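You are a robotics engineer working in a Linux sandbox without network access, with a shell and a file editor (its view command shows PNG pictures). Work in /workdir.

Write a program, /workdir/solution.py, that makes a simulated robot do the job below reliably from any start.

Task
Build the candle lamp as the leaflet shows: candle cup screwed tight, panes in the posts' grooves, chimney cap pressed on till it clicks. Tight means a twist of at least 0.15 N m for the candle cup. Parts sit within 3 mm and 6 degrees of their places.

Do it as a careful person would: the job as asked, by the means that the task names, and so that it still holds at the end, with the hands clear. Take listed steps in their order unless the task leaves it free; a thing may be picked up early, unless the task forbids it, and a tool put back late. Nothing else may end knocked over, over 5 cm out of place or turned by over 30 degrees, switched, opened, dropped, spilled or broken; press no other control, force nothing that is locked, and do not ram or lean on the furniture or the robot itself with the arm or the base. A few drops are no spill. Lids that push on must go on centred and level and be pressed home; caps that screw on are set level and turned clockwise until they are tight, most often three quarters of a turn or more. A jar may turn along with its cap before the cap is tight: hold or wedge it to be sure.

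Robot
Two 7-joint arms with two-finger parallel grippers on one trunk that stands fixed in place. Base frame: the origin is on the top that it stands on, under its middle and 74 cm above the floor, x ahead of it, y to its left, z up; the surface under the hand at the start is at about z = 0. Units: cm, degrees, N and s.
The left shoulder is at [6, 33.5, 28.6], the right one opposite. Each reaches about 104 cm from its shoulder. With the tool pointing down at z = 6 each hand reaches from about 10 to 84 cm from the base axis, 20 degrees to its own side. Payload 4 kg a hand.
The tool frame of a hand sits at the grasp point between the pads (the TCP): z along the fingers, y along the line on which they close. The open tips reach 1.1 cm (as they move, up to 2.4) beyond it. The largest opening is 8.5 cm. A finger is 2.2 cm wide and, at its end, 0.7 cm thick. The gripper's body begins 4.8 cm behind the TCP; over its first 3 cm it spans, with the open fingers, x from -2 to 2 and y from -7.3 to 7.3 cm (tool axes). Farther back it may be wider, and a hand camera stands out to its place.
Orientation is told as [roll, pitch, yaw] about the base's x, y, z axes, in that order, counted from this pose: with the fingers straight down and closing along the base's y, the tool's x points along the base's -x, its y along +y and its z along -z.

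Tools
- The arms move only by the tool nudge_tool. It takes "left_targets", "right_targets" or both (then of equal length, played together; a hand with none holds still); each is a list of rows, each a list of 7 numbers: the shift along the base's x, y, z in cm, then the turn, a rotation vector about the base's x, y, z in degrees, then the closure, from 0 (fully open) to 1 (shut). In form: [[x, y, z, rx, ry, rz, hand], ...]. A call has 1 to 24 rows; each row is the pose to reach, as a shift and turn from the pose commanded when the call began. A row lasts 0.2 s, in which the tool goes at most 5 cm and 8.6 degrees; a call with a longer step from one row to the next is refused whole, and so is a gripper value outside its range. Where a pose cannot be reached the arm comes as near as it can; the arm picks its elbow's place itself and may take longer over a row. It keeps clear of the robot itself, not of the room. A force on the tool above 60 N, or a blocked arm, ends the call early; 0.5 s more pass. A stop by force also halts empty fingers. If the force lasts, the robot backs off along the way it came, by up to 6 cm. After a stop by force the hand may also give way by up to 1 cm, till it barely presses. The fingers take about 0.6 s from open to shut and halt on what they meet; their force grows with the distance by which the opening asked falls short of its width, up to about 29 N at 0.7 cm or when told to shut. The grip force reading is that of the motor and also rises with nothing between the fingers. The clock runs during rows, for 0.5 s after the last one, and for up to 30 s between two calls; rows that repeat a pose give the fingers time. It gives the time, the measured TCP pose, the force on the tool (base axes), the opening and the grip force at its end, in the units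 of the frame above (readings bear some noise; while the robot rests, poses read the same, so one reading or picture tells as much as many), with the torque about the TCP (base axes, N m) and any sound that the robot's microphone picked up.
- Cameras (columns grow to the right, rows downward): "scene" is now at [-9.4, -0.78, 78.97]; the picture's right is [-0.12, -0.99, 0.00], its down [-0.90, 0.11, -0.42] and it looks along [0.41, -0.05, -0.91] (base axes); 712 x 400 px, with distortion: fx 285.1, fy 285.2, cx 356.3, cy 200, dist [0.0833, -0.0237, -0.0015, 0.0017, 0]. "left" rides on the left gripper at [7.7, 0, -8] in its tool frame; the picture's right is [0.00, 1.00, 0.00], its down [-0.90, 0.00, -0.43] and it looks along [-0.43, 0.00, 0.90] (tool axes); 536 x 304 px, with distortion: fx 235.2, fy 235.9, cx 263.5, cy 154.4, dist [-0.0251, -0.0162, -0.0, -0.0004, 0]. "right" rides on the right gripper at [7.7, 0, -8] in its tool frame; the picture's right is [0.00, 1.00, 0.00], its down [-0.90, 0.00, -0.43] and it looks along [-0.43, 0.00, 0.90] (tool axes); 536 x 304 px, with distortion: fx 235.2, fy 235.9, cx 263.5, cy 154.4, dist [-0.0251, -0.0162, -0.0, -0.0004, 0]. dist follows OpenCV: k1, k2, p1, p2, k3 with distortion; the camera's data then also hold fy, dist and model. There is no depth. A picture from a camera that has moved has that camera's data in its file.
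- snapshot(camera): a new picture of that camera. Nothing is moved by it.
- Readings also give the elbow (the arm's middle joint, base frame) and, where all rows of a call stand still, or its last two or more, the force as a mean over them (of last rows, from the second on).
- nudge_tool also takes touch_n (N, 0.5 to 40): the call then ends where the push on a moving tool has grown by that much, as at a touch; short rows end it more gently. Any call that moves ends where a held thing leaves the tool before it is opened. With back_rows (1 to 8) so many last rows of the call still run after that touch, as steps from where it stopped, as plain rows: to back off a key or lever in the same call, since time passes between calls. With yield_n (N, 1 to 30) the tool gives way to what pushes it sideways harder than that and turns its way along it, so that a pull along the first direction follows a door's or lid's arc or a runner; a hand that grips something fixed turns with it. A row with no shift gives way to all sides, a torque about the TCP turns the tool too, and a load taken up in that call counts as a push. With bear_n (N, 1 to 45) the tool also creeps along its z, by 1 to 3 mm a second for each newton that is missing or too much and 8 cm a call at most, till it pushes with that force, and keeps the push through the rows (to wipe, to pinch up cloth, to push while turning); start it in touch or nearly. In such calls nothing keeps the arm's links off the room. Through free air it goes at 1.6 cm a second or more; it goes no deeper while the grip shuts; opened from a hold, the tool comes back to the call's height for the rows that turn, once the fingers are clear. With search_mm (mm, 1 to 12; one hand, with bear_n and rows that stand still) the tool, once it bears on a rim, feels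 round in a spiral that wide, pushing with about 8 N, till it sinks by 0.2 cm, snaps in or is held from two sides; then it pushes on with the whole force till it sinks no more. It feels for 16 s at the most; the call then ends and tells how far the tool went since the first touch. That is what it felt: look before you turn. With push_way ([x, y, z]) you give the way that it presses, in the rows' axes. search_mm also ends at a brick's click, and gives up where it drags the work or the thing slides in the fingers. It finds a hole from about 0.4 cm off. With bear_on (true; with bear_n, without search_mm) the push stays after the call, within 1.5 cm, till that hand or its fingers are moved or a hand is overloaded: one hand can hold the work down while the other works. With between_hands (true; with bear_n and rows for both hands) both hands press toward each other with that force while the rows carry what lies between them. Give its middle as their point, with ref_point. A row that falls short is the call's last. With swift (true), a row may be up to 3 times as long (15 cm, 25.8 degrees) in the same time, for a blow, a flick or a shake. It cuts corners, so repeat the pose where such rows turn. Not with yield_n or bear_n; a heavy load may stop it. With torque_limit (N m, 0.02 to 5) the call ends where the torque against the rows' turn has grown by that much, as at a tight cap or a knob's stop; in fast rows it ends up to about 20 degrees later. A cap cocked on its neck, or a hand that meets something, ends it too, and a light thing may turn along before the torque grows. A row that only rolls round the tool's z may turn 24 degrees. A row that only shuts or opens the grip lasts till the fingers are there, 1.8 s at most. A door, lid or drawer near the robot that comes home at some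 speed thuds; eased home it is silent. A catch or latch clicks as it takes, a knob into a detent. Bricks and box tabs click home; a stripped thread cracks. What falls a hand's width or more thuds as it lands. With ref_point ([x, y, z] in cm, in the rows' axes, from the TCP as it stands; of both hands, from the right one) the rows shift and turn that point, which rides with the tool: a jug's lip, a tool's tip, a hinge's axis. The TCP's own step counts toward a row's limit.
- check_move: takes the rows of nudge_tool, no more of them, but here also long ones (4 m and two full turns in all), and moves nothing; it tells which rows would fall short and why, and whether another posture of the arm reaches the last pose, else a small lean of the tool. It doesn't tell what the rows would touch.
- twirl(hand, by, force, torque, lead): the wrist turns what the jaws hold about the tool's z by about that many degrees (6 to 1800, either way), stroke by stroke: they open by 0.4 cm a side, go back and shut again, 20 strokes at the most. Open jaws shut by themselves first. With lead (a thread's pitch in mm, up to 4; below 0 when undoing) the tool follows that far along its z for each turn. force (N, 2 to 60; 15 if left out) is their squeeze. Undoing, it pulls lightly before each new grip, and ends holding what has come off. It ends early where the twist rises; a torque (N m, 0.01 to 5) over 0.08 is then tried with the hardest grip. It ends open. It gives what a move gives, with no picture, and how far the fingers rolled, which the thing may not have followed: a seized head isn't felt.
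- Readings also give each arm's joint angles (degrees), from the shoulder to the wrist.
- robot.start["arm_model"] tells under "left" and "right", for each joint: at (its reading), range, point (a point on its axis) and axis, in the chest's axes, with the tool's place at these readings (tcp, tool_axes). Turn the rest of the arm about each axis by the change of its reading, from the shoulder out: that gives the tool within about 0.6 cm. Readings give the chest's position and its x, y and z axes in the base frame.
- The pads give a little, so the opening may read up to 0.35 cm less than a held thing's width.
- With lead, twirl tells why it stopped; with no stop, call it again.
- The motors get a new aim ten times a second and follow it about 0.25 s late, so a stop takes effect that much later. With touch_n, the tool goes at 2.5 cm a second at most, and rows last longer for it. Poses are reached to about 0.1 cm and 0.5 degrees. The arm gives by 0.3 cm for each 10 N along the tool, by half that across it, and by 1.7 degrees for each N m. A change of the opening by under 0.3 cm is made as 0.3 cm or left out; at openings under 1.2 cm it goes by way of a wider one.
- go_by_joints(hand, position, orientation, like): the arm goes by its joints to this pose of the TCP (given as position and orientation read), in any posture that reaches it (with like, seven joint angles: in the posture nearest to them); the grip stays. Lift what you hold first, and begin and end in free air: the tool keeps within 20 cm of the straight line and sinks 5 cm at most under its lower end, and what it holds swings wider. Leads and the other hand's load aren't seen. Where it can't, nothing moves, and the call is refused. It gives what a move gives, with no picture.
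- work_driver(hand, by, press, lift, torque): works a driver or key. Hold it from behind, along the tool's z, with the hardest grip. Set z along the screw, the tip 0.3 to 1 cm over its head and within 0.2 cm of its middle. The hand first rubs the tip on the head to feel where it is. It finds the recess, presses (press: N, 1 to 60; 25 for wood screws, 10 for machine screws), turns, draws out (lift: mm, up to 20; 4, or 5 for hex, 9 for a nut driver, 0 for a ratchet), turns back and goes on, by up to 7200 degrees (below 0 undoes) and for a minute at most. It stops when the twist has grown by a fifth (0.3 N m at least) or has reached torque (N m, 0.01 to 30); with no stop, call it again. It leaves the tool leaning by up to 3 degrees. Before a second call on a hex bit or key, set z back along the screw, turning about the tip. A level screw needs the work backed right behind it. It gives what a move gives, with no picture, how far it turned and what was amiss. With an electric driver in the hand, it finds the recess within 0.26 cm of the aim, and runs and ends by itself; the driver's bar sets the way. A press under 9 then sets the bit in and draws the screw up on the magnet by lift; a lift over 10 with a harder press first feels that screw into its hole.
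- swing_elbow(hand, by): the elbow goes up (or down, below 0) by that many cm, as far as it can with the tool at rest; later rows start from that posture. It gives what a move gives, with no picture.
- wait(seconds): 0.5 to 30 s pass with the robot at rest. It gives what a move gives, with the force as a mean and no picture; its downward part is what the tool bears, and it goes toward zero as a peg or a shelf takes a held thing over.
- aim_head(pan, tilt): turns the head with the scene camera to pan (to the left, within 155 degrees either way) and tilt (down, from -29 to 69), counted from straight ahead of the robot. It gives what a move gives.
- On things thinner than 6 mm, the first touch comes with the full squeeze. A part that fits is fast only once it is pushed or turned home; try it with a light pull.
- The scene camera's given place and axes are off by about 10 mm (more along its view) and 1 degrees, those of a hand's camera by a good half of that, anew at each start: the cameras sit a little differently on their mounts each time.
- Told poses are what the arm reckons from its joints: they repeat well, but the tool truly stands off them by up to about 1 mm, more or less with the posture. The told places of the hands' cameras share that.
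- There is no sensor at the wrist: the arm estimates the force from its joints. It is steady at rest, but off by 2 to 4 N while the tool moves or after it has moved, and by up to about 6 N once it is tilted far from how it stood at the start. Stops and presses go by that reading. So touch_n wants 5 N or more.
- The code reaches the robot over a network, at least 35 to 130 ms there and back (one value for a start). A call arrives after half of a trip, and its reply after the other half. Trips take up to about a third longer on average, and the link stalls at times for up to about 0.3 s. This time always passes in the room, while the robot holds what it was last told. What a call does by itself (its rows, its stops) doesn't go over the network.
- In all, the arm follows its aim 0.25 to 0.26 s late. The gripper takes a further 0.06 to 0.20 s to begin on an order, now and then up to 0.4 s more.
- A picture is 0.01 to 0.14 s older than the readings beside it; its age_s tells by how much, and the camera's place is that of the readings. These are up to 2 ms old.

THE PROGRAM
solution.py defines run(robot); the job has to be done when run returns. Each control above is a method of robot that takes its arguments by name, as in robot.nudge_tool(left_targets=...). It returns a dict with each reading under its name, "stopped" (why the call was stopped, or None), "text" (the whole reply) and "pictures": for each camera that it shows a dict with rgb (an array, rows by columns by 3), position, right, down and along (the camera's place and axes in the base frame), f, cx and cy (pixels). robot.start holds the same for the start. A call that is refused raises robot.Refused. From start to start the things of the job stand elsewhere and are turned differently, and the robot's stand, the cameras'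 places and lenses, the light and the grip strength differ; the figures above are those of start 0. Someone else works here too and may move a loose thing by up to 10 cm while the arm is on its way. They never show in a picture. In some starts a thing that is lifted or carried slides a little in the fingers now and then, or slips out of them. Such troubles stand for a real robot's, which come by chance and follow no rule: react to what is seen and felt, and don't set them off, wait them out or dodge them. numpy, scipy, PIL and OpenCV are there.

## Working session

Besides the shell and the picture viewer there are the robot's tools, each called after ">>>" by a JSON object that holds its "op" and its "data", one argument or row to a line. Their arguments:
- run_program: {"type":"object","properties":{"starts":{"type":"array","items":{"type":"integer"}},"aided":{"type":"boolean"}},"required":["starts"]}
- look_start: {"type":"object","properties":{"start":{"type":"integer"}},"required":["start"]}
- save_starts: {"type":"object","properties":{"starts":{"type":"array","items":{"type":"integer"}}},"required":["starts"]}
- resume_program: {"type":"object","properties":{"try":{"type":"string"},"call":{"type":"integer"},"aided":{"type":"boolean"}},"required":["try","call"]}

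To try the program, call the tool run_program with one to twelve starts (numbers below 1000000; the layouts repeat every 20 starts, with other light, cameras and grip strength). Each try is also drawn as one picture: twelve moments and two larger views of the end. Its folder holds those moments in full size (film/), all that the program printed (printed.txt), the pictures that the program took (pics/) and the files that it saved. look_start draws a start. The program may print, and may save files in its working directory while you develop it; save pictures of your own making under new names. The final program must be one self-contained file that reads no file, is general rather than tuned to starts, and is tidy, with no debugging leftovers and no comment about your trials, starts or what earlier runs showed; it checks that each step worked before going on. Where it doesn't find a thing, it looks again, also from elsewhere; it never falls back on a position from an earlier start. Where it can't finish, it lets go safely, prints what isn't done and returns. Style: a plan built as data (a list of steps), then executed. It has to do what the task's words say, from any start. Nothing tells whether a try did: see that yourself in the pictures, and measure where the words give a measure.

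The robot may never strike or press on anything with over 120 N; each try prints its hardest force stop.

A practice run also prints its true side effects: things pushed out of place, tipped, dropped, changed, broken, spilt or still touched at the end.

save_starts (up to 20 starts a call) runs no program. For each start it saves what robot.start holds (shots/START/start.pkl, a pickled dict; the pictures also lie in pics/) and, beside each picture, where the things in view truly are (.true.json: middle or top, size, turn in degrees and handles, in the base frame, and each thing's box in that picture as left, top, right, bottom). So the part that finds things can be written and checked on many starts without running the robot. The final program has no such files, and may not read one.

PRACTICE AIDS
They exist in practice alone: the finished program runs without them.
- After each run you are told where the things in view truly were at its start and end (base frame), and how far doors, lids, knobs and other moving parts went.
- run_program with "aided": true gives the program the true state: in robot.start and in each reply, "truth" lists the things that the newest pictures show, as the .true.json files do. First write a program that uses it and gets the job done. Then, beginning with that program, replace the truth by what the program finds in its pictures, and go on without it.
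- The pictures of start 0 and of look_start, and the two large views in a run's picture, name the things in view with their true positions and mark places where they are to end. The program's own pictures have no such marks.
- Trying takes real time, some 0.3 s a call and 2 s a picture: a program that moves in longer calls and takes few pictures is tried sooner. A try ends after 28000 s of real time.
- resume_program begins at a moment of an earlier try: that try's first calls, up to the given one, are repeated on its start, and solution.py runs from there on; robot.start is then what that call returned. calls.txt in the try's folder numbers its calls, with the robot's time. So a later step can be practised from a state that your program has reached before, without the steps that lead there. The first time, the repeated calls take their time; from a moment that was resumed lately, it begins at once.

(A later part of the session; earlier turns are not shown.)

```bash
cd /workdir && cat src/e_find.py src/f_bench.py src/g_choose.py
```

```text
# ---------------------------------------------------------------- finding the parts

TONES = {       # the least and the most brightness, redness and yellowness, against the table's
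    'wood': ((-0.35, 0.085, 0.19), (0.8, 0.25, 0.45)),
    'rack': ((-1.3, 0.05, -0.1), (0.22, 0.8, 1.5)),
    'brass': ((-1.3, -0.2, 0.4), (1.3, 0.25, 1.3)),
    'gleam': ((0.5, -0.4, -0.1), (1.5, 0.12, 1.3)),
    'white': ((0.32, -0.3, -0.2), (1.5, 0.0, 0.12)),
    'grey': ((-1.1, -0.2, -0.35), (0.35, -0.035, 0.0)),
    'table': ((-1.1, -0.045, -0.1), (0.42, 0.055, 0.13)),
}
LOOKS = {       # tones, the height at which they are looked for, outline there, symmetry
    'foot': (['wood'], 2.0, ring(11.4, 11.4, 0), 90),
    'frame': (['wood'], 1.2, ring(11.4, 11.4, 0), 90),
    'post rack': (['rack'], 2.4, ring(19, 7.5, 0), 180),
    'pane rack': (['rack'], 2.8, ring(20, 9, 0), 180),
    'roof': (['grey'], 1.0, ring(12.4, 12.4, 0), 90),
    'candle': (['white'], 4.3, circle(2.0, 0), 0),
    'cap': (['brass', 'gleam'], 1.3, circle(4.4, 0), 0),
    'dish': (['brass', 'gleam'], 0.7, circle(4.5, 0), 0),
    'cup': (['brass', 'gleam'], 2.6, circle(2.7, 0), 0),
}


def likeness(tones, names):
    """From 0 to 1: how much each pixel has one of these tones."""
    soft = np.array([0.15, 0.03, 0.05], np.float32)
    return np.max([np.clip(np.minimum(tones - TONES[name][0], TONES[name][1] - tones) / soft + 0.5, 0, 1).prod(-1)
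                   for name in names], 0).astype(np.float32)


def measure_table(views):
    """Tells each camera the colour that the table has in its pictures."""
    for mount in {view.mount for view in views}:
        samples = []
        for view in views:
            if view.mount is mount:
                image, seen = view.from_above(view.rgb.astype(np.float32), 0, view.covered_by([]))
                samples.append(image[seen & (MAP_X > 2) & (MAP_X < 45)])
        samples = np.vstack(samples)
        hues = tones_of(samples, np.median(samples, 0))[:, 1:] / [0.02, 0.04]
        close = norm(hues[::len(hues) // 100 + 1, None] - hues) < 1
        mount.table = np.median(samples[close[close.sum(1).argmax()]], 0)


def tone_map(views, names, z, things=()):
    """For each map cell: how much it has these tones at this height, and how many views show it."""
    total, count = np.zeros(MAP_X.shape, np.float32), np.zeros(MAP_X.shape, np.float32)
    for view in views:
        image, seen = view.from_above(likeness(view.tones, names), z, view.covered_by(list(things)))
        total, count = total + image * seen, count + seen
    return total / (count + 0.2), count


def stencil(outline, yaw, middle):
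    """A filter that gives the mean within an outline less that around it; its middle has a weight of its own."""
    size = int((norm(outline).max() + 1.5) / CELL)
    grid = np.stack(np.meshgrid(*[np.arange(-size, size + 1) * CELL] * 2, indexing='ij'), -1)
    outline = carry(pose(yaw=yaw), outline)[:, :2]
    way = unit(np.roll(outline, -1, 0) - outline)
    beyond = ((grid[..., None, :] - outline) * np.c_[way[:, 1], -way[:, 0]]).sum(-1).max(-1)
    within = np.where(beyond < -3.3, middle, 1.0) * (beyond < -0.1)
    around = (beyond > 0.3) & (beyond < 1.4)
    return (within / within.clip(0).sum() - 0.7 * around / around.sum()).astype(np.float32)


def candidates(views, kind, things, region, count=4, level=0.0):
    """The spots in the region at which the tones best suit such a part standing at this level, with their merits."""
    names, z, outline, symmetry = LOOKS[kind]
    tones = tone_map(views, names, level + z, things)[0]
    yaws = np.arange(0, symmetry, 7.5) if symmetry else [0.0]
    middle = {'foot': 5.0, 'frame': -3.0}.get(kind, 1.0)
    merits = np.array([cv2.filter2D(tones, -1, stencil(outline, yaw, middle)) for yaw in yaws]) * region
    for _ in range(count):
        k, i, j = np.unravel_index(merits.argmax(), merits.shape)
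        if merits[k, i, j] > 0.25:
            yield pose(MAP_X[i, j], MAP_Y[i, j], 0, yaws[k]), float(merits[k, i, j])
        merits[:, np.hypot(MAP_X - MAP_X[i, j], MAP_Y - MAP_Y[i, j]) < norm(outline).min() + 1] = 0


def on_table(kind, doubt):
    """How unsure the pose of a part is that stands on the table."""
    return [doubt, doubt, 0, 10 * doubt if LOOKS[kind][3] else 0, 0, 0]


def relocate(views, part, others, group, region, doubt=0.4):
    """Puts the part, with the group that it carries, where the views show it standing. False if they do not."""
    best, found, old = 0.25, None, part.local
    symmetry = LOOKS[part.kind][3]
    rival, lead = {'dish': ('cap', -0.1), 'cap': ('dish', 0.1)}.get(part.kind, (None, 0))
    top = ([part] + [thing for kind in ('frame', 'roof') for thing in group if thing.kind == kind])[-1]
    spots = list(candidates(views, top.kind, others, region, level=top.at[2, 3]))
    for where, merit in spots + [(old, 0.5)] * (part.kind == 'foot' and len(group) > 1):
        if merit ** 0.5 < best:
            continue
        turned = wrap(unpose(where)[3] - unpose(old)[3], symmetry or 360)
        part.local = pose(*where[:3, 3], unpose(old)[3] + turned)
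        share = fit(views, others + group, {part: on_table(part.kind, doubt)})
        if share * merit ** 0.5 > best:
            double = Part(rival, where)
            if not rival or share > fit(views, others + [double], {double: on_table(rival, doubt)}) + lead:
                best, found = share * merit ** 0.5, part.local
                print('  found',part.kind,found[:2,3],round(merit,2),round(share,2)) #DEV
    part.local = old if found is None else found
    return found is not None


def find(views, kind, things, region, doubt=0.4):
    """The part of this kind that stands in the region, followed by what it holds; empty if there is none."""
    part = Part(kind, np.eye(4))
    held, places = RACKED.get(kind, (None, []))
    group = [part] + [Part(held, place, part) for place in places]
    return group if relocate(views, part, things, group, region, doubt) else []


def turn_post(views, things, post):
    """Turns a post so that its grooves lie where the views so far show a dark line. True if that changed it."""
    lines = np.stack(np.broadcast_arrays(0.91, np.linspace(-0.7, 0.7, 15)[:, None], np.arange(3.0, 12.1)), -1)
    for quarter, dips in enumerate(post.dips):
        points = carry(post.at @ pose(yaw=90 * quarter), lines)
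        for view in views:
            sight = unit((inv(post.at @ pose(0, 0, 8, 90 * quarter)) @ view.at)[:2, 3])
            seen = view.sees(points[2::5].reshape(-1, 3), things).reshape(3, -1).all(0)
            if sight[0] > 0.5 and seen.sum() >= 3:
                grey = np.log(view.colours(view.pixels(points)).sum(-1).clip(0) + 20)[:, seen]
                banks = np.minimum(np.maximum.accumulate(grey, 0), np.maximum.accumulate(grey[::-1], 0)[::-1])
                dips.append(np.median((banks - grey)[4:11].max(0)))
    darkness = np.array([np.mean(np.minimum(dips + [0.15], 0.4)) for dips in post.dips])
    print('   grooves', darkness, [len(d) for d in post.dips]) #DEV
    quarters = (darkness + np.roll(darkness, -1)).argmax()
    post.local, post.dips = post.local @ pose(yaw=90 * quarters), post.dips[quarters:] + post.dips[:quarters]
    return quarters != 0


def calibrate(views, plates):
    """Finds how the hands' cameras truly sit, from the corners of square plates that many views show."""
    sightings = []
    for plate in plates:
        corners = plate.shape.corners[0]
        for view in views:
            copy = Part(plate.kind, plate.at)
            if view.sees(carry(plate.at, corners), []).mean() > 0.7:
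                if fit([view], [copy], {copy: [1.0, 1.0, 0.8, 3, 0, 0]}) > 0.55:
                    sightings.append((view, plate, corners, view.pixels(corners, copy.at)))
    mounts = list({view.mount: None for view in views})
    first = [plate.local for plate in plates]

    def misses(x):
        for k, mount in enumerate(mounts):
            mount.local = pose(*x[6 * k:6 * k + 6])
        for plate, start, (dx, dy, yaw) in zip(plates, first, x[6 * len(mounts):].reshape(-1, 3)):
            plate.local = start @ pose(dx, dy, 0, yaw)
        return np.concatenate([(view.pixels(corners, plate.at) - uv).ravel() for view, plate, corners, uv in sightings]
                              + [x[:6 * len(mounts)] * 2, x * 0.01])

    misses(least_squares(misses, np.zeros(6 * len(mounts) + 3 * len(plates)), loss='soft_l1').x)


def clutter_heights(views, things):
    """A height map, on the safe side, of all that is on the table besides these things."""
    table, count = tone_map(views, ['table'], 0.5, things)
    explained = cv2.dilate(heights_of(things).astype(np.float32), np.ones((9, 9))) > 0
    explained |= (cv2.dilate(body_heights().astype(np.float32), np.ones((9, 9))) > 0) | (MAP_X < 0)
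    busy = cv2.morphologyEx(((table < 0.2) & ~explained).astype(np.uint8), cv2.MORPH_OPEN, np.ones((4, 4))) > 0
    white = busy & (MAP_X > 25) & (tone_map(views, ['white'], 0.5, things)[0] > 0.3)
    labels, stats = cv2.connectedComponentsWithStats(white.astype(np.uint8))[1:3]
    leaflets = np.maximum.accumulate((labels > 0) & (stats[labels, cv2.CC_STAT_AREA] * CELL ** 2 > 30), 0)
    heights = np.where(leaflets, np.minimum(3.0 * CELL * np.cumsum(leaflets, 0), TALLEST), 18.0 * busy)
    return np.where((count == 0) & ~explained, TALLEST, heights)


# ---------------------------------------------------------------- what is known of the table

SURVEY_HEIGHT = 31.5
ROSETTE = [(0, 0, -110), (0, 0, 0), (0, 0, 110)]        # ahead, to the arm's own side, roll of the hand
AROUND = [(-11, 13, 100), (-8, 30, 0), (12, 24, -100), (14, 4, -20)]
FARTHER = [(18, 14, 110), (-20, 2, 0), (-22, 20, -90), (4, 36, 90), (20, 30, 0), (0, 14, -110)]


class Bench:
    """The arms, the parts as last seen, and the heights of everything else."""

    def __init__(self, robot):
        self.robot = robot
        self.arms = [Arm(robot, side) for side in SHOULDER]
        self.things = []
        self.just_found = None              # a part that has only now been found again
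        self.doubted = None                 # a part that is to be seated once more
        self.clutter = np.full(MAP_X.shape, TALLEST)
        self.middle = np.array([29.0, 0.0])

    def all_of(self, kind):
        return [thing for thing in self.things if thing.kind == kind]

    @property
    def foot(self):
        return self.all_of('foot')[0]

    def clicked(self):
        return any(word in sound for arm in self.arms for sound in arm.sounds for word in ('snap', 'click'))

    def space(self, without=()):
        standing = [thing for thing in self.things
                    if thing not in without and not any(thing.rides_on(arm) for arm in self.arms)]
        return Space(np.max([self.clutter, body_heights(), heights_of(standing)], 0))

    def go(self, arm, goal):
        travel(arm, goal, self.space(), next(other for other in self.arms if other is not arm))

    def tour(self, arm, middle, spots):
        """Pictures from high above, taken at these spots around a point."""
        outward, shoulder, views = 1 if arm.side == 'left' else -1, SHOULDER[arm.side][:2], []
        for ahead, aside, roll in spots:
            way = middle + [ahead, outward * aside] - shoulder
            if norm(way) < 72 or (ahead, aside) == (0, 0):
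                x, y = shoulder + unit(way) * np.clip(norm(way), 20, 58)
                bearing = np.degrees(np.arctan2(way[1], way[0]))
                arm.opening = arm.opening if arm.held else 0.0
                self.go(arm, pose(min(x, 50), y, SURVEY_HEIGHT, bearing + 180 + outward * roll) @ DOWN)
                views.append(arm.look())
        return views

    def region(self):
        return (MAP_X > -2) & (MAP_X < 60) & (np.abs(MAP_Y - self.middle[1]) < 48)

    def find_kit(self):
        """Takes the foot, as the head sees it, for the middle of the kit; failing that, the point between the hands."""
        view = View(self.robot.start['pictures']['scene'], Part('mount', np.eye(4)))
        measure_table([view])
        feet = find([view], 'foot', [], (MAP_X > 0) & (MAP_X < 56), 1.0)
        self.middle[1] = feet[0].at[1, 3] if feet else np.mean([arm.at[1, 3] for arm in self.arms])

    def survey(self):
        """Finds every part, how the cameras sit, and what else is in the way."""
        self.find_kit()
        views = []
        for spots in (ROSETTE + AROUND, FARTHER):
            for arm in self.arms:
                views += self.tour(arm, self.middle, spots)
            self.take_stock(views)
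            missing = [kind for kind in LOOKS if not self.all_of(kind)]
            if not missing:
                self.clutter = clutter_heights(views, self.things)
                return
        raise Trouble('cannot find the ' + ', '.join(missing))

    def take_stock(self, views):
        measure_table(views)
        things = []
        for kind in ('foot', 'frame'):
            things += [Part(kind, where) for where, _ in candidates(views, kind, things, self.region(), 1)]
        calibrate(views, things)
        cameras = {arm.mount: [0.6] * 6 for arm in self.arms}
        fit(views, things, cameras | {plate: on_table(plate.kind, 0.3) for plate in things}, search=False)
        things = []
        for kind in LOOKS:
            things += find(views, kind, things, self.region())
        self.things = things
        for part in self.all_of('post'):
            turn_post(views, things, part)
            fit(views, things, {part: [0.05, 0.05, 0, 1, 0, 0]}, search=False)
        firm = [thing for thing in things if thing.kind in ('foot', 'frame', 'post rack')]
        fit(views, things, cameras | {thing: on_table(thing.kind, 0.3) for thing in firm}, search=False)
        for part in self.all_of('pane'):
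            fit(views, things, {part: [0.06, 0.05, 0, 0.5, 0, 1.5]}, search=False)

    def find_again(self, part):
        """Looks for a part that is not where it was: around its old place first, then all over the kit."""
        print('  looking again for',part.kind) #DEV
        group = [thing for thing in self.things if thing.rides_on(part)]
        others = [thing for thing in self.things if thing not in group]
        old = part.at[:2, 3]
        nearer = sorted(self.arms, key=lambda arm: abs(norm(old - SHOULDER[arm.side][:2]) - 40) + 100 * bool(arm.held))
        views = []
        for arm, middle, spots in [(nearer[0], old, ROSETTE)] + [(arm, self.middle, ROSETTE + AROUND)
                                                                 for arm in nearer if not arm.held]:
            views += self.tour(arm, middle, spots)
            if relocate(views, part, others, group, self.region()):
                self.just_found = part
                return
        raise Trouble('cannot find the %s again' % part.kind)


# ---------------------------------------------------------------- choosing arm and grasp

@dataclass
class Handling:
    """How one kind of part is gripped and put in."""
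    width: float            # across the fingers
    height: float           # of the pinch above the part's bottom
    depth: float            # from the pinch to the finger tips
    spots: list             # x, y and yaw of the pinch on the part
    turns: list             # the turns about its seat in which the part fits
    entry: float            # how far above its seat it can first be blocked
    peek: tuple             # from there, the tool's step aside and up for a look at the seat
    room: float = 2.4       # by how much the fingers open wider than the part
    catch: float = 0.35     # how far below the entry it is surely on its way in
    shove: float = 0.0      # the push, in N, that helps it over the lead-in of its seat


ANY = list(range(0, 360, 20))
QUARTERS = [0, 90, 180, 270]
ROUND = [(0, 0, yaw) for yaw in ANY]
BARS = [(x, y, yaw + back) for x, y, yaw in [(0, 4.15, 0), (0, -4.15, 0), (4.15, 0, 90), (-4.15, 0, 90)]
        for back in (0, 180)]
HANDLING = {
    'dish': Handling(4.4, 0.85, 0.7, ROUND, ANY, 1.3, (0, 3)),
    'cup': Handling(2.7, 2.3, 1.0, ROUND, ANY, 0.8, (0, 3)),
    'candle': Handling(2.0, 3.3, 1.6, ROUND, ANY, 1.3, (0, 2), shove=13),
    'post': Handling(1.8, 10.8, 1.9, [(0, 0, yaw) for yaw in QUARTERS], [0], 1.1, (0, 2), shove=13),
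    'pane': Handling(0.3, 9.4, 1.9, [(0, 0, 0), (0, 0, 180)], [0, 180], 12.6, (0, 2), 2.2, 10.5),
    'frame': Handling(3.1, 0.85, 0.7, BARS, QUARTERS, 1.1, (-10, 2), 1.8),
    'roof': Handling(3.0, 5.3, 1.2, ROUND, QUARTERS, 0.8, (12, 2)),
    'cap': Handling(4.38, 1.25, 1.05, ROUND, ANY, 1.0, (0, 4)),
}
LEANS = [0, -8, 8, -16, 16, -24, 24, -32, 32, -40]
STROKE_STEP = 8.0
BACK = pose(z=-8)           # from a grasp to the pose from which the part is looked at


def grasps(kind, lean):
    """The tool's poses in the part's frame; the finger tips stay clear of what the part stands on."""
    how, slant = HANDLING[kind], np.radians(abs(lean))
    edge = min(0.6, abs(lean) / 40) if how.height < 2 else 0.0
    depth = min(how.depth, (how.height - 0.15 - (1.1 - edge) * np.sin(slant)) / np.cos(slant))
    x, y, yaw = np.array(how.spots, float).T
    return pose(x, y, how.height, yaw, lean) @ DOWN @ pose(np.sign(lean) * edge, 0, depth - tip_length(how.width))


def peek_pose(how, seat, tool):
    """Where the tool looks at the seat from; it steps aside if the part would hide the seat."""
    aside, up = how.peek
    toward_part = np.sign((inv(tool) @ seat)[..., 1, 3] + 0.5)
    return shifted(tool @ pose(y=abs(aside) * toward_part), dz=how.entry + up)


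def strain(arm, space, opening, poses):
    """How bad it is for the arm to be in all of these poses, one after the other."""
    poses = np.array(poses)
    slack = slack_of(arm.side, poses).min(0)
    gap = space.clearance(poses, hand_balls(opening), table=False).min(0)
    again = sum((norm((poses - T)[..., :3, 3]) < 3) & (norm((poses - T)[..., :3, :3]).max(-1) < 0.4)
                for T in arm.failures + [pose(z=-99)]).max(0)
    return 4 * again + (1 - slack) + 30 * (slack < 0) + 1.5 * (1.5 - gap).clip(0) + 10 * (0.2 - gap).clip(0)


@dataclass
class Choice:
    cost: float
    arm: Arm = None
    grasp: np.ndarray = None        # the tool in the part's frame
    turn: np.ndarray = None         # the part in its seat's frame


def choose(bench, part, seat, space, seat_space):
    """The arm, grasp and turn with which the part is best taken from where it is to this seat."""
    how, best = HANDLING[part.kind], Choice(np.inf)
    turns = pose(yaw=np.array(how.turns, float))
    for lean in LEANS:
        if abs(lean) / 10 > best.cost:
            break
        tools = grasps(part.kind, lean)
        picks, puts = part.at @ tools, seat @ turns[:, None] @ tools
        for arm in bench.arms:
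            cost = abs(lean) / 10 + strain(arm, space, how.width + how.room, [picks, picks @ BACK, shifted(picks, dz=3), shifted(picks, dz=9)])
            cost = cost + strain(arm, seat_space, how.width + 1.2,
                                 [puts, puts @ BACK, peek_pose(how, seat, puts), shifted(puts, dz=how.entry + 1)])
            turn, grasp = np.unravel_index(cost.argmin(), cost.shape)
            if cost.min() < best.cost:
                best = Choice(cost.min(), arm, tools[grasp], turns[turn])
    return best


def choose_stroke(bench, cup):
    """The arm, and its tool poses in the cup's frame from the start of a clockwise stroke to its end."""
    space, best = bench.space([cup, cup.parent] + bench.all_of('dish')), (np.inf, None, None)
    for lean in LEANS:
        tools = pose(yaw=np.arange(720, -1, -STROKE_STEP)) @ grasps('cup', lean)[0]
        for arm in bench.arms:
            costs = strain(arm, space, 3.8, [cup.at @ tools])
            costs[1:] += 30 * (np.abs(np.diff(posture(arm.side, cup.at @ tools)[0][:, 6])) > 90)
            for rows in (22, 16, 11, 7):
                worst = np.lib.stride_tricks.sliding_window_view(costs, rows).max(1)
                cost = worst.min() + abs(lean) / 10 + (22 - rows) / 10
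                if cost < best[0]:
                    best = (cost, arm, tools[worst.argmin():][:rows])
    return best[1:]


def choose_press(bench, cap):
    """The arm, and its tool pose in the cap's frame, with which the shut finger tips rest on the cap's peak."""
    leans, yaws = np.meshgrid(LEANS[:5], ANY)
    tools = pose(0, 0, 2.15, yaws.ravel(), leans.ravel()) @ DOWN @ pose(z=-tip_length(0))
    space = bench.space([cap, cap.parent])
    costs = np.array([np.abs(leans.ravel()) / 5 + strain(arm, space, 0, [cap.at @ tools, cap.at @ tools @ BACK])
                      + norm((cap.at @ tools - arm.aim)[:, :3]).sum(-1) / 100 for arm in bench.arms])
    which, tool = np.unravel_index(costs.argmin(), costs.shape)
    return bench.arms[which], tools[tool]
```

```bash
cd /workdir && cat src/h_skills.py
```

```text
# ---------------------------------------------------------------- taking and placing

def root_of(part):
    return root_of(part.parent) if isinstance(part.parent, Part) else part


def still_there(bench, view, part, doubt=0.35):
    """Refines the pose of a part that stands on the table. False if the view should show it there and does not."""
    old = part.local
    if sum(len(view.visible_edges(thing, bench.things)) for thing in bench.things if thing.rides_on(part)) < 8:
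        return True
    share = fit([view], bench.things, {part: on_table(part.kind, doubt)})
    print('   sight', part.kind, round(share,2), unpose(inv(old)@part.local)[[0,1,3]]) #DEV
    there = share > (0.2 if part is bench.just_found else 0.36)
    part.local, bench.just_found = part.local if there else old, None
    return there


def approach(bench, arm, part, tool):
    """Brings the hand up to this pose in the part's frame, looking on the way whether the part is still there."""
    bench.go(arm, part.at @ tool @ BACK)
    view = arm.look()
    if not still_there(bench, view, root_of(part)):
        bench.find_again(root_of(part))
        raise Trouble('the %s has moved' % part.kind)
    if part.kind == 'post' and turn_post([view], bench.things, part):
        raise Trouble('the grooves face another way')
    arm.move(part.at @ tool, step=1.0, settle=1, touch_n=12)
    if norm((arm.at - part.at @ tool)[:3, 3]) > 0.4:
        arm.failures.append(part.at @ tool)
        arm.move(part.at @ tool @ BACK)
        raise Trouble('the hand does not get to the %s' % part.kind)


def close_on(arm, kind):
    """Shuts the fingers; if they do not meet such a part, opens them again and draws back."""
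    how, opening = HANDLING[kind], arm.opening
    arm.grip(0.0)
    print('   grip', arm.width) #DEV
    if abs(arm.width - how.width) > min(0.4, how.width / 2):
        arm.grip(opening)
        arm.move(arm.aim @ BACK)
        raise Trouble('the fingers miss the %s' % kind)


def take(bench, part, choice):
    """Grips the part, measures how it sits in the fingers and lifts it free."""
    arm, how = choice.arm, HANDLING[part.kind]
    arm.opening = how.width + how.room
    approach(bench, arm, part, choice.grasp)
    close_on(arm, part.kind)
    x, _, z, _, pitch, _ = unpose(inv(arm.at) @ part.at @ choice.grasp)
    pinch = Part('pinch', pose(x, 0, z, pitch=pitch), arm)
    part.parent, part.local, arm.held = pinch, inv(choice.grasp), part
    level = Part('level', inv(pinch.at) @ pose(*pinch.at[:3, 3], unpose(arm.at @ DOWN)[3]), pinch)
    part.hand_to(level)
    old = level.local #DEV
    share = fit([arm.look()], bench.things, {level: [0.08, 0.02, 0, 0, 0, 0]})
    print('   held', round(share,2), unpose(inv(old)@level.local)[[0,1]]) #DEV
    part.hand_to(pinch)
    if arm.rise(3.0, step=1.0):
        arm.failures.append(arm.aim)
        raise Trouble('the %s does not come up' % part.kind)


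def check_grip(bench, arm, view):
    """Follows the held part where the view plainly shows that it has turned, slid or tipped in the fingers."""
    if arm.width < 0.5 * HANDLING[arm.held.kind].width:
        raise Slipped('the %s slipped out' % arm.held.kind)
    if arm.held.kind in ('post', 'pane'):       # seen end on, they show too little of that
        return
    pinch, part = arm.held.parent, arm.held
    old = part.at #DEV
    if part.kind == 'roof':
        fit([view], bench.things, {part: [0, 0, 0, 2.5, 0, 0]})
    firm = pinch.local
    share = fit([view], bench.things, {pinch: [0.02, 0.03, 0.03, 0.2, 0.1, 0.2]}, search=False)
    pinch.local = shifted(firm, *inv(arm.at)[:3, 2] * -0.4)
    loose = fit([view], bench.things, {pinch: [0.1, 0.03, 0.45, 1, 2, 1]})
    print('   in hand', arm.held.kind, round(share,2), round(loose,2), unpose(inv(old)@part.at)) #DEV
    if loose < max(0.55, share + 0.12):
        pinch.local = firm


def lower(arm, tool, low, step=0.13):
    """Goes down the upright through the tool pose to this height over it. False if it meets something first."""
    for touch in (6, 7, 9):
        ended = arm.move(shifted(tool, dz=low), step=step, touch_n=touch)
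        if ended != 'touch':
            return ended is None
        height = arm.at[2, 3] - tool[2, 3]
        arm.play([shifted(tool, dz=height - 0.15)])
        if arm.at[2, 3] - tool[2, 3] > height - 0.09:
            break
    return False


def poke(arm, tool, how, start):
    """Lowers the held part from this height toward the tool pose that seats it. Gives the height where it stops."""
    climb = between(arm.aim, shifted(arm.aim, dz=max(0.0, tool[2, 3] + start - arm.aim[2, 3])), 1.5)
    arm.play(climb + climb[-1:] + between(climb[-1], shifted(tool, dz=start), 2.5))
    if how.entry < 5 or lower(arm, tool, how.entry - 1.5) and lower(arm, tool, 1.8, 0.45):
        lower(arm, tool, -0.7)
    if how.shove and arm.at[2, 3] - tool[2, 3] > 0.15:
        print('   shove from', (arm.at-tool)[:3,3]) #DEV
        arm.move(shifted(tool, dz=-0.7), step=0.2, touch_n=how.shove)
    print('   poke', (arm.at-tool)[:3,3], arm.force) #DEV
    return arm.at[2, 3] - tool[2, 3]


def likeliest_spot(misses):
    """Where the seat most likely is, given the x, y and height at which pokes were blocked.

    A seat may have a lead-in, on which a poke that nearly meets it ends a little lower.
    """
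    spots = np.stack(np.meshgrid(*[np.linspace(-0.5, 0.5, 51)] * 2), -1).reshape(-1, 2)
    chance = (1 + (norm(spots) / 0.12) ** 2) ** -2
    if misses:
        misses = np.array(misses)
        gaps = norm(spots[:, None] - misses[:, :2])
        rims = misses[:, 2] + np.array([0, 0.11])[:, None, None] * np.clip((0.18 - gaps) / 0.09, 0, 1)
        uneven = rims - np.median(rims, -1, keepdims=True)
        chance *= (1 - 0.8 * np.exp(-(gaps / 0.07) ** 4)).prod(-1)
        chance *= (0.1 + np.exp(-(uneven / 0.04) ** 2)).prod(-1).sum(0)
    return spots[cv2.GaussianBlur(chance.reshape(51, 51), (0, 0), 2.5).argmax()]


def feel_in(arm, tool, how):
    """Pokes at, and then around, the tool pose that should seat the held part; yields whether it is down.

    The part may have slid down in the fingers, so a poke is in if it ends clearly deeper than the seat's rim
    should be, or than another poke has ended.
    """
    bottom = (inv(arm.at) @ arm.held.at)[:, 3]
    rim, start, misses, aims, lags = how.entry, how.entry + 1.9, [], {}, [np.zeros(2)]
    while True:
        if aims and min(aims) < rim - how.catch:
            aim, start = aims.pop(min(aims)), rim + 0.5
        else:
            aim = likeliest_spot(misses) - np.mean(lags, 0)
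        height = poke(arm, shifted(tool, *aim), how, start)
        got = ((arm.at - tool) @ bottom)[:2]
        print('     aim', aim, 'got', got) #DEV
        down = -0.55 < height < rim - how.catch
        if down and height > rim - how.entry + 0.15 and not how.shove:
            arm.rise(-0.5 - height, step=0.2, touch_n=11)
            print('   push', (arm.at-tool)[:3,3], arm.force) #DEV
        yield down
        misses.append([*got, height])
        lags.append(got - aim)
        aims[height], rim = aim, max(rim, height)
        start = rim + min(how.entry, 1.2) + 0.2


def put(bench, arm, base, seat, how):
    """Carries the held part over this seat on the base and feels it in, looking again after every few pokes."""
    part, root, aimed, pokes = arm.held, root_of(base), None, None

    def tool():
        return base.at @ seat @ inv(inv(arm.at) @ part.at)

    for look in range(6):
        bench.go(arm, peek_pose(how, base.at @ seat, tool()))
        view = arm.look()
        if not still_there(bench, view, root):
            bench.find_again(root)
            continue
        check_grip(bench, arm, view)
        if aimed is None or look == 4 or norm((tool() - aimed)[:3, 3]) > 0.25:
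            aimed = tool()
            pokes = feel_in(arm, aimed, how)
        before = root.local
        if any(islice(pokes, 4)):
            if base is not root or still_there(bench, arm.look(), root) and norm((root.at - before)[:2, 3]) < 0.5:
                root.local = before
                return
            aimed = None
        arm.rise(tool()[2, 3] + how.entry + 2.5 - arm.aim[2, 3], step=1.5)
    arm.failures.append(tool())
    raise Trouble('the %s does not go in' % part.kind)


def let_go(arm, parent, local):
    """Opens the fingers on a part that now has this place, and draws back."""
    part, arm.held = arm.held, None
    part.parent, part.local = parent, local
    arm.grip(HANDLING[part.kind].width + 1.2)
    arm.move(arm.aim @ BACK, step=2.5)


def put_back(bench, arm, parent, local):
    """Returns the held part to where it came from; failing that, sets it down below the hand."""
    how = HANDLING[arm.held.kind]
    with suppress(Trouble):
        if parent is None:
            bench.go(arm, shifted(local @ inv(inv(arm.at) @ arm.held.at), dz=3))
        else:
            put(bench, arm, parent, local, replace(how, entry=1.4, catch=0.5) if parent.kind in RACKED else how)
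    with suppress(Slipped):
        if arm.width > how.width / 2:
            arm.rise(-arm.held.at[2, 3] - 0.3, step=0.3, touch_n=5)
    let_go(arm, parent, local)


def shows_seated(bench, arm, part):
    """Whether the hand's camera shows the part in its seat."""
    view, seat = arm.look(), part.local
    fit([view], bench.things, {bench.foot: on_table('foot', 0.2)})
    square = part.kind in ('frame', 'roof')
    share = fit([view], bench.things, {part: [0.15, 0.15, 0.4, 1.5, 3, 3] if square else [0.15] * 3 + [0, 1.5, 1.5]})
    off = inv(seat) @ part.local
    print('   placed', round(share,2), unpose(off)) #DEV
    seated = share > 0.3 and norm(off[:3, 3]) < (0.35 if square else 0.6) and tilt_of(off) < (3 if square else 8)
    part.local = seat @ pose(*off[:2, 3], 0, unpose(off)[3]) if square and seated else seat
    return seated


# ---------------------------------------------------------------- the steps

def allot(bench, steps):
    """The part and the choice of grasp for the first of these steps, such that the like steps after it stay easy."""
    parts = bench.all_of(steps[0].kind)
    loose = [part for part in parts if part is bench.doubted] or [part for part in parts if not part.rides_on(bench.foot)]
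    like = [step for step in steps if step.kind == steps[0].kind and step.action is place][:len(loose)]
    base = bench.all_of(steps[0].base)[0]
    under = [thing for thing in bench.things if thing.rides_on(bench.foot) and thing.kind in ('foot', 'dish', base.kind)]
    spaces = [(bench.space([part] + under * (part is bench.doubted)), bench.space([part] + under)) for part in loose]
    choices = [[choose(bench, part, base.at @ step.seat, *both) for part, both in zip(loose, spaces)] for step in like]
    column = linear_sum_assignment([[choice.cost for choice in row] for row in choices])[1][0]
    return loose[column], choices[0][column]


def place(bench, steps):
    """Takes a part and puts it in its seat. One that feels in but does not look it is lifted and seated once more."""
    part, choice = allot(bench, steps)
    arm, base, seat = choice.arm, bench.all_of(steps[0].base)[0], steps[0].seat @ choice.turn
    print(steps[0].words, arm.side, round(choice.cost,1), unpose(part.at@choice.grasp@DOWN), bench.robot.last['t']) #DEV
    home = part.parent, part.local
    for hand in bench.arms:
        hand.sounds = []
    try:
        take(bench, part, choice)
        put(bench, arm, base, seat, HANDLING[part.kind])
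    except Slipped:
        let_go(arm, *home)
        arm.look() #DEV
        raise
    except Trouble as trouble:
        if arm.held:
            print('   putting back:', trouble) #DEV
            put_back(bench, arm, *home)
        raise
    let_go(arm, base, seat)
    bench.doubted = None if shows_seated(bench, arm, part) or part is bench.doubted else part
    if bench.doubted:
        raise Trouble('the %s does not look seated' % part.kind)


def screw_tight(bench, steps):
    """Turns the cup clockwise in strokes, bearing down so that the foot stays put, until it keeps resisting."""
    cup = bench.all_of('cup')[0]
    arm, stroke = choose_stroke(bench, cup)
    print('screw', arm.side, len(stroke), unpose(cup.at@stroke[0]@DOWN), bench.robot.last['t']) #DEV
    arm.opening = 3.8
    approach(bench, arm, cup, stroke[0])
    stroke, total, resisted = cup.at @ stroke, 0, 0
    while True:
        close_on(arm, 'cup')
        ended = arm.play(shifted(stroke[1:], dz=-0.55), torque_limit=0.3)
        rows = norm((stroke - arm.aim)[:, :3, :3].reshape(-1, 9)).argmin()
        total += STROKE_STEP * rows
        resisted = 0 if ended != 'stop' else resisted + 1 if rows < 5 else 1
        print('   stroke', 8*rows, ended, total, arm.force, arm.width, (arm.at-stroke[0])[2,3].round(2), bench.robot.last[arm.side+'_wrist_torque']) #DEV
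        arm.grip(3.8)
        if resisted >= (2 if total > 900 else 4) or total > 2000:
            break
        arm.play(stroke[rows::-1])
        arm.raise_elbow()
    arm.move(arm.aim @ BACK, step=2.5)
    cup.local = pose(z=2.2)
    if not still_there(bench, arm.look(), bench.foot, 0.7):
        bench.find_again(bench.foot)
    if resisted < 2:
        raise Trouble('the cup does not get tight')


def press_home(bench, steps):
    """Presses on the cap with the shut finger tips, harder and harder, until it is heard to click."""
    cap = bench.all_of('cap')[0]
    if bench.clicked():
        return
    arm, tool = choose_press(bench, cap)
    print('press cap', arm.side, unpose(cap.at@tool@DOWN), bench.robot.last['t']) #DEV
    arm.opening = 0.0
    approach(bench, arm, cap, shifted(tool, dz=1.2))
    for push, step in ((10, 0.2), (18, 0.2), (26, 0.2), (34, 0.2), (40, 0.2), (40, 0.4)):
        if not bench.clicked():
            arm.move(shifted(cap.at @ tool, dz=-3.5), step=step, touch_n=push)
            print('   cap', push, (arm.at-cap.at@tool)[:3,3], arm.force) #DEV
    arm.rise(7, step=2.5)
    if not bench.clicked():
        raise Trouble('the cap does not click')


# ---------------------------------------------------------------- the plan

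@dataclass
class Step:
    words: str
    action: object
    kind: str                   # of the part
    base: str = None            # the kind of part that it goes on
    seat: np.ndarray = None     # its place on that


PLAN = [
    Step('drip dish over the stud', place, 'dish', 'foot', pose(z=2.0)),
    Step('candle cup on the stud', place, 'cup', 'foot', pose(z=2.5)),
    Step('candle cup screwed tight', screw_tight, 'cup'),
    Step('candle in the cup', place, 'candle', 'cup', pose(z=1.6)),
    *[Step('post %d in the foot' % (n + 1), place, 'post', 'foot', pose(*CORNERS[n], 0.9, 90 * n)) for n in range(4)],
    *[Step('pane %d in the grooves' % (n + 1), place, 'pane', 'foot', pose(yaw=90 * n) @ pose(0, -4.1, 2.0))
      for n in range(4)],
    Step('top frame on the posts', place, 'frame', 'foot', pose(z=13.5)),
    Step('roof on the frame', place, 'roof', 'frame', pose(z=0.4)),
    Step('chimney cap on the roof', place, 'cap', 'roof', pose(z=5.6)),
    Step('chimney cap pressed till it clicks', press_home, 'cap'),
]


def carry_out(bench, steps):
    """Does the first of these steps, starting it over if it goes wrong."""
    bench.robot.tag = steps[0].words #DEV
    for tries_left in range(6, -1, -1):
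        try:
            return steps[0].action(bench, steps)
        except Trouble as trouble:
            print('   retry:', trouble) #DEV
            if not tries_left:
                raise


def run(robot):
    robot = Recorder(robot) #DEV
    bench, done = Bench(robot), 0
    try:
        bench.survey()
        for done in range(len(PLAN)):
            carry_out(bench, PLAN[done:])
        print('The lamp is built.')
    except (Trouble, robot.Refused) as trouble:
        print('Stopped: %s. Not done: %s.' % (trouble, '; '.join(step.words for step in PLAN[done:])))
    finally: robot.save() #DEV
    for arm in bench.arms:
        arm.rise(max(0.0, 36 - arm.aim[2, 3]))
```

```bash
cd /workdir && cat dev/rec.py dev/rep.py dev/ed.py dev/u2.py dev/calls.py dev/sh.py dev/lib.py; ls runs; ls dev
```

```text
# ---- development only
import pickle, time, sys
np.set_printoptions(precision=2, suppress=True, linewidth=220)
class Recorder:
    def __init__(s, robot):
        s._r = robot; s.start = robot.start; s.Refused = robot.Refused; s.log = []; s.last = dict(robot.start); s.tag = ''; s.truth = robot.start.get('truth')
        s.log.append(dict(kind='start', reply=s._pack(robot.start)))
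    def _pack(s, rep):
        rep = dict(rep)
        if rep.get('pictures'):
            rep['pictures'] = {k: dict(v, rgb=cv2.imencode('.png', v['rgb'])[1]) for k, v in rep['pictures'].items()}
        rep.pop('text', None); rep.pop('arm_model', None)
        return rep
    def __getattr__(s, name):
        f = getattr(s._r, name)
        def call(**kw):
            rep = f(**kw)
            if name != 'snapshot' and name != 'check_move': s.last = rep
            if rep.get('truth'): s.truth = rep['truth']
            s.log.append(dict(kind=name, args=kw, reply=s._pack(rep), tag=s.tag, t=s.last.get('t')))
            for k in rep:
                if 'out of reach' in k: print('   [short]', len(s.log) - 1, k[:5], rep[k])
            if rep.get('stopped') and "row's line" not in rep['stopped']: print('   [stop]', len(s.log) - 1, rep['stopped'])
            if rep.get('heard'): print('   [heard]', len(s.log) - 1, rep['heard'])
            if name == 'go_by_joints': print('   [jump]', len(s.log) - 1, kw['hand'], np.array(kw['position']))
            return rep
        return call
    def save(s): pickle.dump(s.log, open('log.pkl', 'wb'))
_OUT = open('out.txt', 'w'); _print = print
def print(*a, **k): _print(*a, **k, file=_OUT, flush=True)
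_fit = fit; FITS = []
def fit(views, things, free, search=True, parts=None):
    def state(): return [(t.kind, t.at.copy()) for t in things]
    before = state(); share = _fit(views, things, free, search, parts)
    if len(views) == 1 and REC and views[0].hand is not None and REC[0].tag:
        moved = [i for i, t in enumerate(things) if (t in parts if parts else any(t.rides_on(m) for m in free))]
        n = max(i for i, e in enumerate(REC[0].log) if e['kind'] == 'snapshot')
        FITS.append(dict(call=n, tag=REC[0].tag, free=[p.kind for p in free], moved=moved, before=before, after=state(), mount=views[0].mount.local.copy(), table=views[0].mount.table, share=share))
    return share
REC = []
_init = Recorder.__init__
def _init2(s, robot): _init(s, robot); REC.append(s)
Recorder.__init__ = _init2
def _save(s): pickle.dump(s.log, open('log.pkl', 'wb')); pickle.dump(FITS, open('fits.pkl', 'wb'))
Recorder.save = _save
"""rep.py NNN : compact report of a batch"""
import sys,glob,re
for d in sorted(glob.glob(f'/workdir/runs/{sys.argv[1]}_start*'),key=lambda d:int(d.split('start')[1])):
    T=open(d+'/out.txt').read().split('\n'); o=d.split('start')[1]+':'; cur=None
    for l in T:
        if l and not l.startswith(' '):
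            w=l.split()
            if l.startswith(('Stopped','The lamp')): o+=' => '+l.split('Not done')[0]
            else:
                k=next((x for x in w if x in('dish','candle','post','pane','frame','roof','cap','screw','press')),w[0]); k='cup' if 'candle cup' in l else 'cap' if 'chimney' in l else k
                o+=' '+k[:4]+('L' if ' left ' in l else 'R')
        elif 'retry:' in l: o+='{'+l.split('retry: ')[1][4:]+'}'
        elif 'poke' in l: o+='.'
        elif 'push' in l: o+='p'
        elif 'left the tool' in l: o+='[DROP]'
        elif '[stop]' in l and 'torque' not in l: o+='[STOP]'
        elif '[short]' in l: o+='[short]'
        elif '[jump]' in l: o+='j'
        elif 'looking again' in l: o+='[MOVED '+l.split('for ')[1]+']'
        elif '[heard]' in l: o+='<'+l.split(None,2)[2][:12]+'>'
    print(o)
def sub(p,a,b):
    p='/workdir/src/'+p; s=open(p).read(); assert s.count(a)==1,(p,a,s.count(a)); open(p,'w').write(s.replace(a,b))
def cut(p,a,b,new):
    p='/workdir/src/'+p; s=open(p).read(); i=s.index(a); j=s.index(b,i) if b else len(s); open(p,'w').write(s[:i]+new+s[j:])
def experiment(bench, steps):
    robot=bench.robot; cup = bench.all_of('cup')[0]
    arm, stroke = choose_stroke(bench, cup); side=arm.side
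    arm.opening = 3.8
    approach(bench, arm, cup, stroke[0])
    T0=cup.at@stroke[0]; c=cup.at[:3,3]; span=8*(len(stroke)-1)
    def at(a,dz=0): return pose(*c)@pose(z=dz,yaw=-a)@pose(*-c)@T0
    def show(n):
        arm.look(); d={t['name']:t for t in robot.truth}
        print(n,len(robot.log)-2,'tq',robot.last[side+'_wrist_torque'][2],'F',arm.force,'dz',(arm.at-T0)[2,3].round(2),'w',arm.width,*[(k[-4:],d[k]['centre'],d[k]['yaw']) for k in('lamp foot','candle cup','drip dish') if k in d])
    def turn(a,b,dz=0,step=8,**o): return arm.play([at(x,dz) for x in np.linspace(a,b,int(np.ceil(abs(b-a)/step))+1)[1:]],**o)
    show('start')
    for k in range(9):
        arm.grip(0); turn(0,112); show(f'free{k}'); arm.grip(3.8); turn(112,0); arm.raise_elbow()
    arm.grip(0)
    for a in range(0,120,12): turn(a,a+12,step=3); show(f'no bear {1008+a+12}')
    arm.grip(3.8); turn(120,0); arm.raise_elbow()
    for dz in (-.25,-.45):
        arm.grip(0); arm.play([at(0,dz)]); show('pressed')
        for a in range(0,24,4): turn(a,a+4,dz,step=2); show(f'bear {dz} {a+4}')
        arm.grip(3.8); show('open'); turn(24,0)
    arm.move(arm.aim@BACK)
PLAN[2:]=[Step('experiment',experiment,'cup')]
"""calls.py run a b : calls a..b"""
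from lib import *
L=load(sys.argv[1]); a,b=map(int,sys.argv[2:4])
for i in range(a,min(b+1,len(L))):
    e=L[i]; r=e['reply']; k=e.get('args',{}); side='left' if 'left_targets' in k or k.get('hand')=='left' or k.get('camera')=='left' else 'right'
    rows=k.get(side+'_targets'); o={x:y for x,y in k.items() if 'targets' not in x}
    if e['kind']=='snapshot': print(i,'snap',side); continue
    print(i,e['kind'][:6],side[0],rows and len(rows),rows and np.array(rows[-1]),o,'->',np.array(r[side+'_position']),np.array(r[side+'_orientation']),'F',np.array(r[side+'_contact_force']),'w',r[side+'_grip_width'],(r['stopped'] or '')[:70],e['tag'][:8])
"""sh.py run tag-substring [scale] [cols] : overlays of the recorded fits (last per picture)"""
from lib import *
def fits_of(run): return pickle.load(open(f'/workdir/runs/{run}/fits.pkl','rb'))
def scene(f,v,which='after'):
    v.mount=Part('mount',f['mount']); v.mount.table=f['table']; return [Part(k,T) for k,T in f[which]]
def true_near(v,p):
    c=carry(p.at,np.vstack(p.shape.corners)); mid=(c.max(0)+c.min(0))/2
    C=[t for t in v.truth or [] if NAMES.get(t['name'])==p.kind]
    return min(C,key=lambda t:norm(mid-t['centre'])) if C else None, mid
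if __name__=='__main__':
    run,tag=sys.argv[1:3]; scale=float(sys.argv[3]) if len(sys.argv)>3 else 2; cols=int(sys.argv[4]) if len(sys.argv)>4 else 3
    L=load(run); V,M=mkviews(L); V={v.i:v for v in V}; F=[f for f in fits_of(run) if tag in f['tag'] or str(f['call']) in tag.split(',')]
    ims=[];lab=[]
    for call in sorted({f['call'] for f in F}):
        G=[f for f in F if f['call']==call]; v=V[call]; P=scene(G[-1],v); mv=sorted({i for f in G for i in f['moved']})
        ims.append(draw(v,[P[i] for i in mv],P,scale=scale,box=(130,20,400,304))); lab.append(call)
        for i in G[-1]['moved'][:1]:
            t,mid=true_near(v,P[i]); print(call,P[i].kind,round(G[-1]['share'],2),'est',mid,'tilt',tilt_of(P[i].at).round(1),'true',t and (t['centre'],t['foot_top_z'],t['yaw'],t['tilt']))
    mont(ims,cols,labels=lab)
import sys,time; sys.path.insert(0,'/workdir/dev')
from data import *
import glob as _g
for _f in sorted(_g.glob('/workdir/src/*.py')): exec(compile(open(_f).read(),_f,'exec'))
np.set_printoptions(precision=2,suppress=True,linewidth=220)
def tool_of(st,side):
    r,p,y=st[side+'_orientation']; return pose(*st[side+'_position'],y,p,r)@DOWN
def mkviews(L):
    M={k:Part('mount',np.eye(4)) for k in ('left','right','scene')}; V=[]
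    for p in pics(L):
        c=p['cam']; v=View(p['pic'],M[c],None if c=='scene' else (tool_of(p['state'],c),p['state'][c+'_grip_width'])); v.cam=c; v.i=p['i']; v.truth=p['truth']; v.tag=p['tag']; V.append(v)
    return V,M
NAMES={'lamp foot':'foot','drip dish':'dish','lamp candle':'candle','grooved post':'post','amber pane':'pane','lamp top frame':'frame','lamp roof':'roof','candle cup':'cup','chimney cap':'cap'}
def truth_of(V):
    T=[]
    for v in V:
        for t in v.truth or []:
            if t['name'] in NAMES and not any(u['name']==t['name'] and norm(np.array(u['centre'])-t['centre'])<.5 for u in T): T.append(t)
    return T
def true_parts(T):
    return [Part(NAMES[t['name']],pose(t['centre'][0],t['centre'][1],t['foot_top_z'][0],t['yaw'])) for t in T]
def draw(v,parts,things=None,scale=3,pad=12,box=None,gamma=.75):
    things=things or parts
    U=[v.pixels(v.visible_edges(p,things)[:,:3],p.at) for p in parts]; uv=np.vstack(U)
    if box is None:
        if not len(uv): return np.zeros((10,10,3),np.uint8)
        lo=np.maximum(uv.min(0)-pad,0).astype(int); hi=(uv.max(0)+pad).astype(int)
    else: lo,hi=np.array(box[:2]),np.array(box[2:])
    im=cv2.resize(np.ascontiguousarray(v.rgb[lo[1]:hi[1],lo[0]:hi[0]]),None,fx=scale,fy=scale,interpolation=cv2.INTER_CUBIC)
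    im=(255*(im/255.)**gamma).astype(np.uint8)
    for p in uv: cv2.circle(im,tuple(((p-lo+.5)*scale*16-8).astype(int)),13,(0,255,255),-1,cv2.LINE_AA,4)
    return im
002_start6
003_start6
004_start6
005_start1
006_start1
007_start3
008_start3
009_start3
010_start1
011_start1
012_start1
013_start1
014_start1
015_start1
016_start0
016_start10
016_start19
017_start0
017_start1
017_start10
017_start11
017_start13
017_start19
017_start2
017_start3
017_start4
017_start5
017_start6
017_start7
018_start1
018_start3
019_start1
019_start3
020_start1
020_start3
020_start5
020_start7
021_start1
021_start3
021_start5
021_start7
022_start0
022_start10
022_start13
022_start19
022_start2
022_start4
022_start6
022_start8
023_start2
024_start23
024_start27
024_start29
024_start30
024_start31
024_start32
024_start34
024_start35
024_start36
024_start37
024_start38
024_start39
025_start31
026_start29
026_start32
arm2.py
base.py
cal.pkl
calls.py
data.py
ed.py
ex1.py
ex2.py
ex3.py
ex4.py
g1.py
g2.py
g3.py
g4.py
g5.py
hb.py
he.py
he2.py
he3.py
he4.py
he5.py
he6.py
hlp.py
hp.py
hz.py
kin.py
lay.py
lib.py
mont.py
p1.py
p10.py
p11.py
p12.py
p2.py
p3.py
p4.py
p5.py
p6.py
p7.py
p8.py
p9.py
pk.py
q1.py
q10.py
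q11.py
q12.py
q13.py
q14.py
q15.py
q2.py
q3.py
q4.py
q5.py
q6.py
q7.py
q8.py
q9.py
rec.py
rep.py
s1.py
sh.py
st.py
t1.py
t2.py
t3.py
t4.py
t5.py
t6.py
t7.py
u1.py
u2.py
views1.pkl
vis0.py
```

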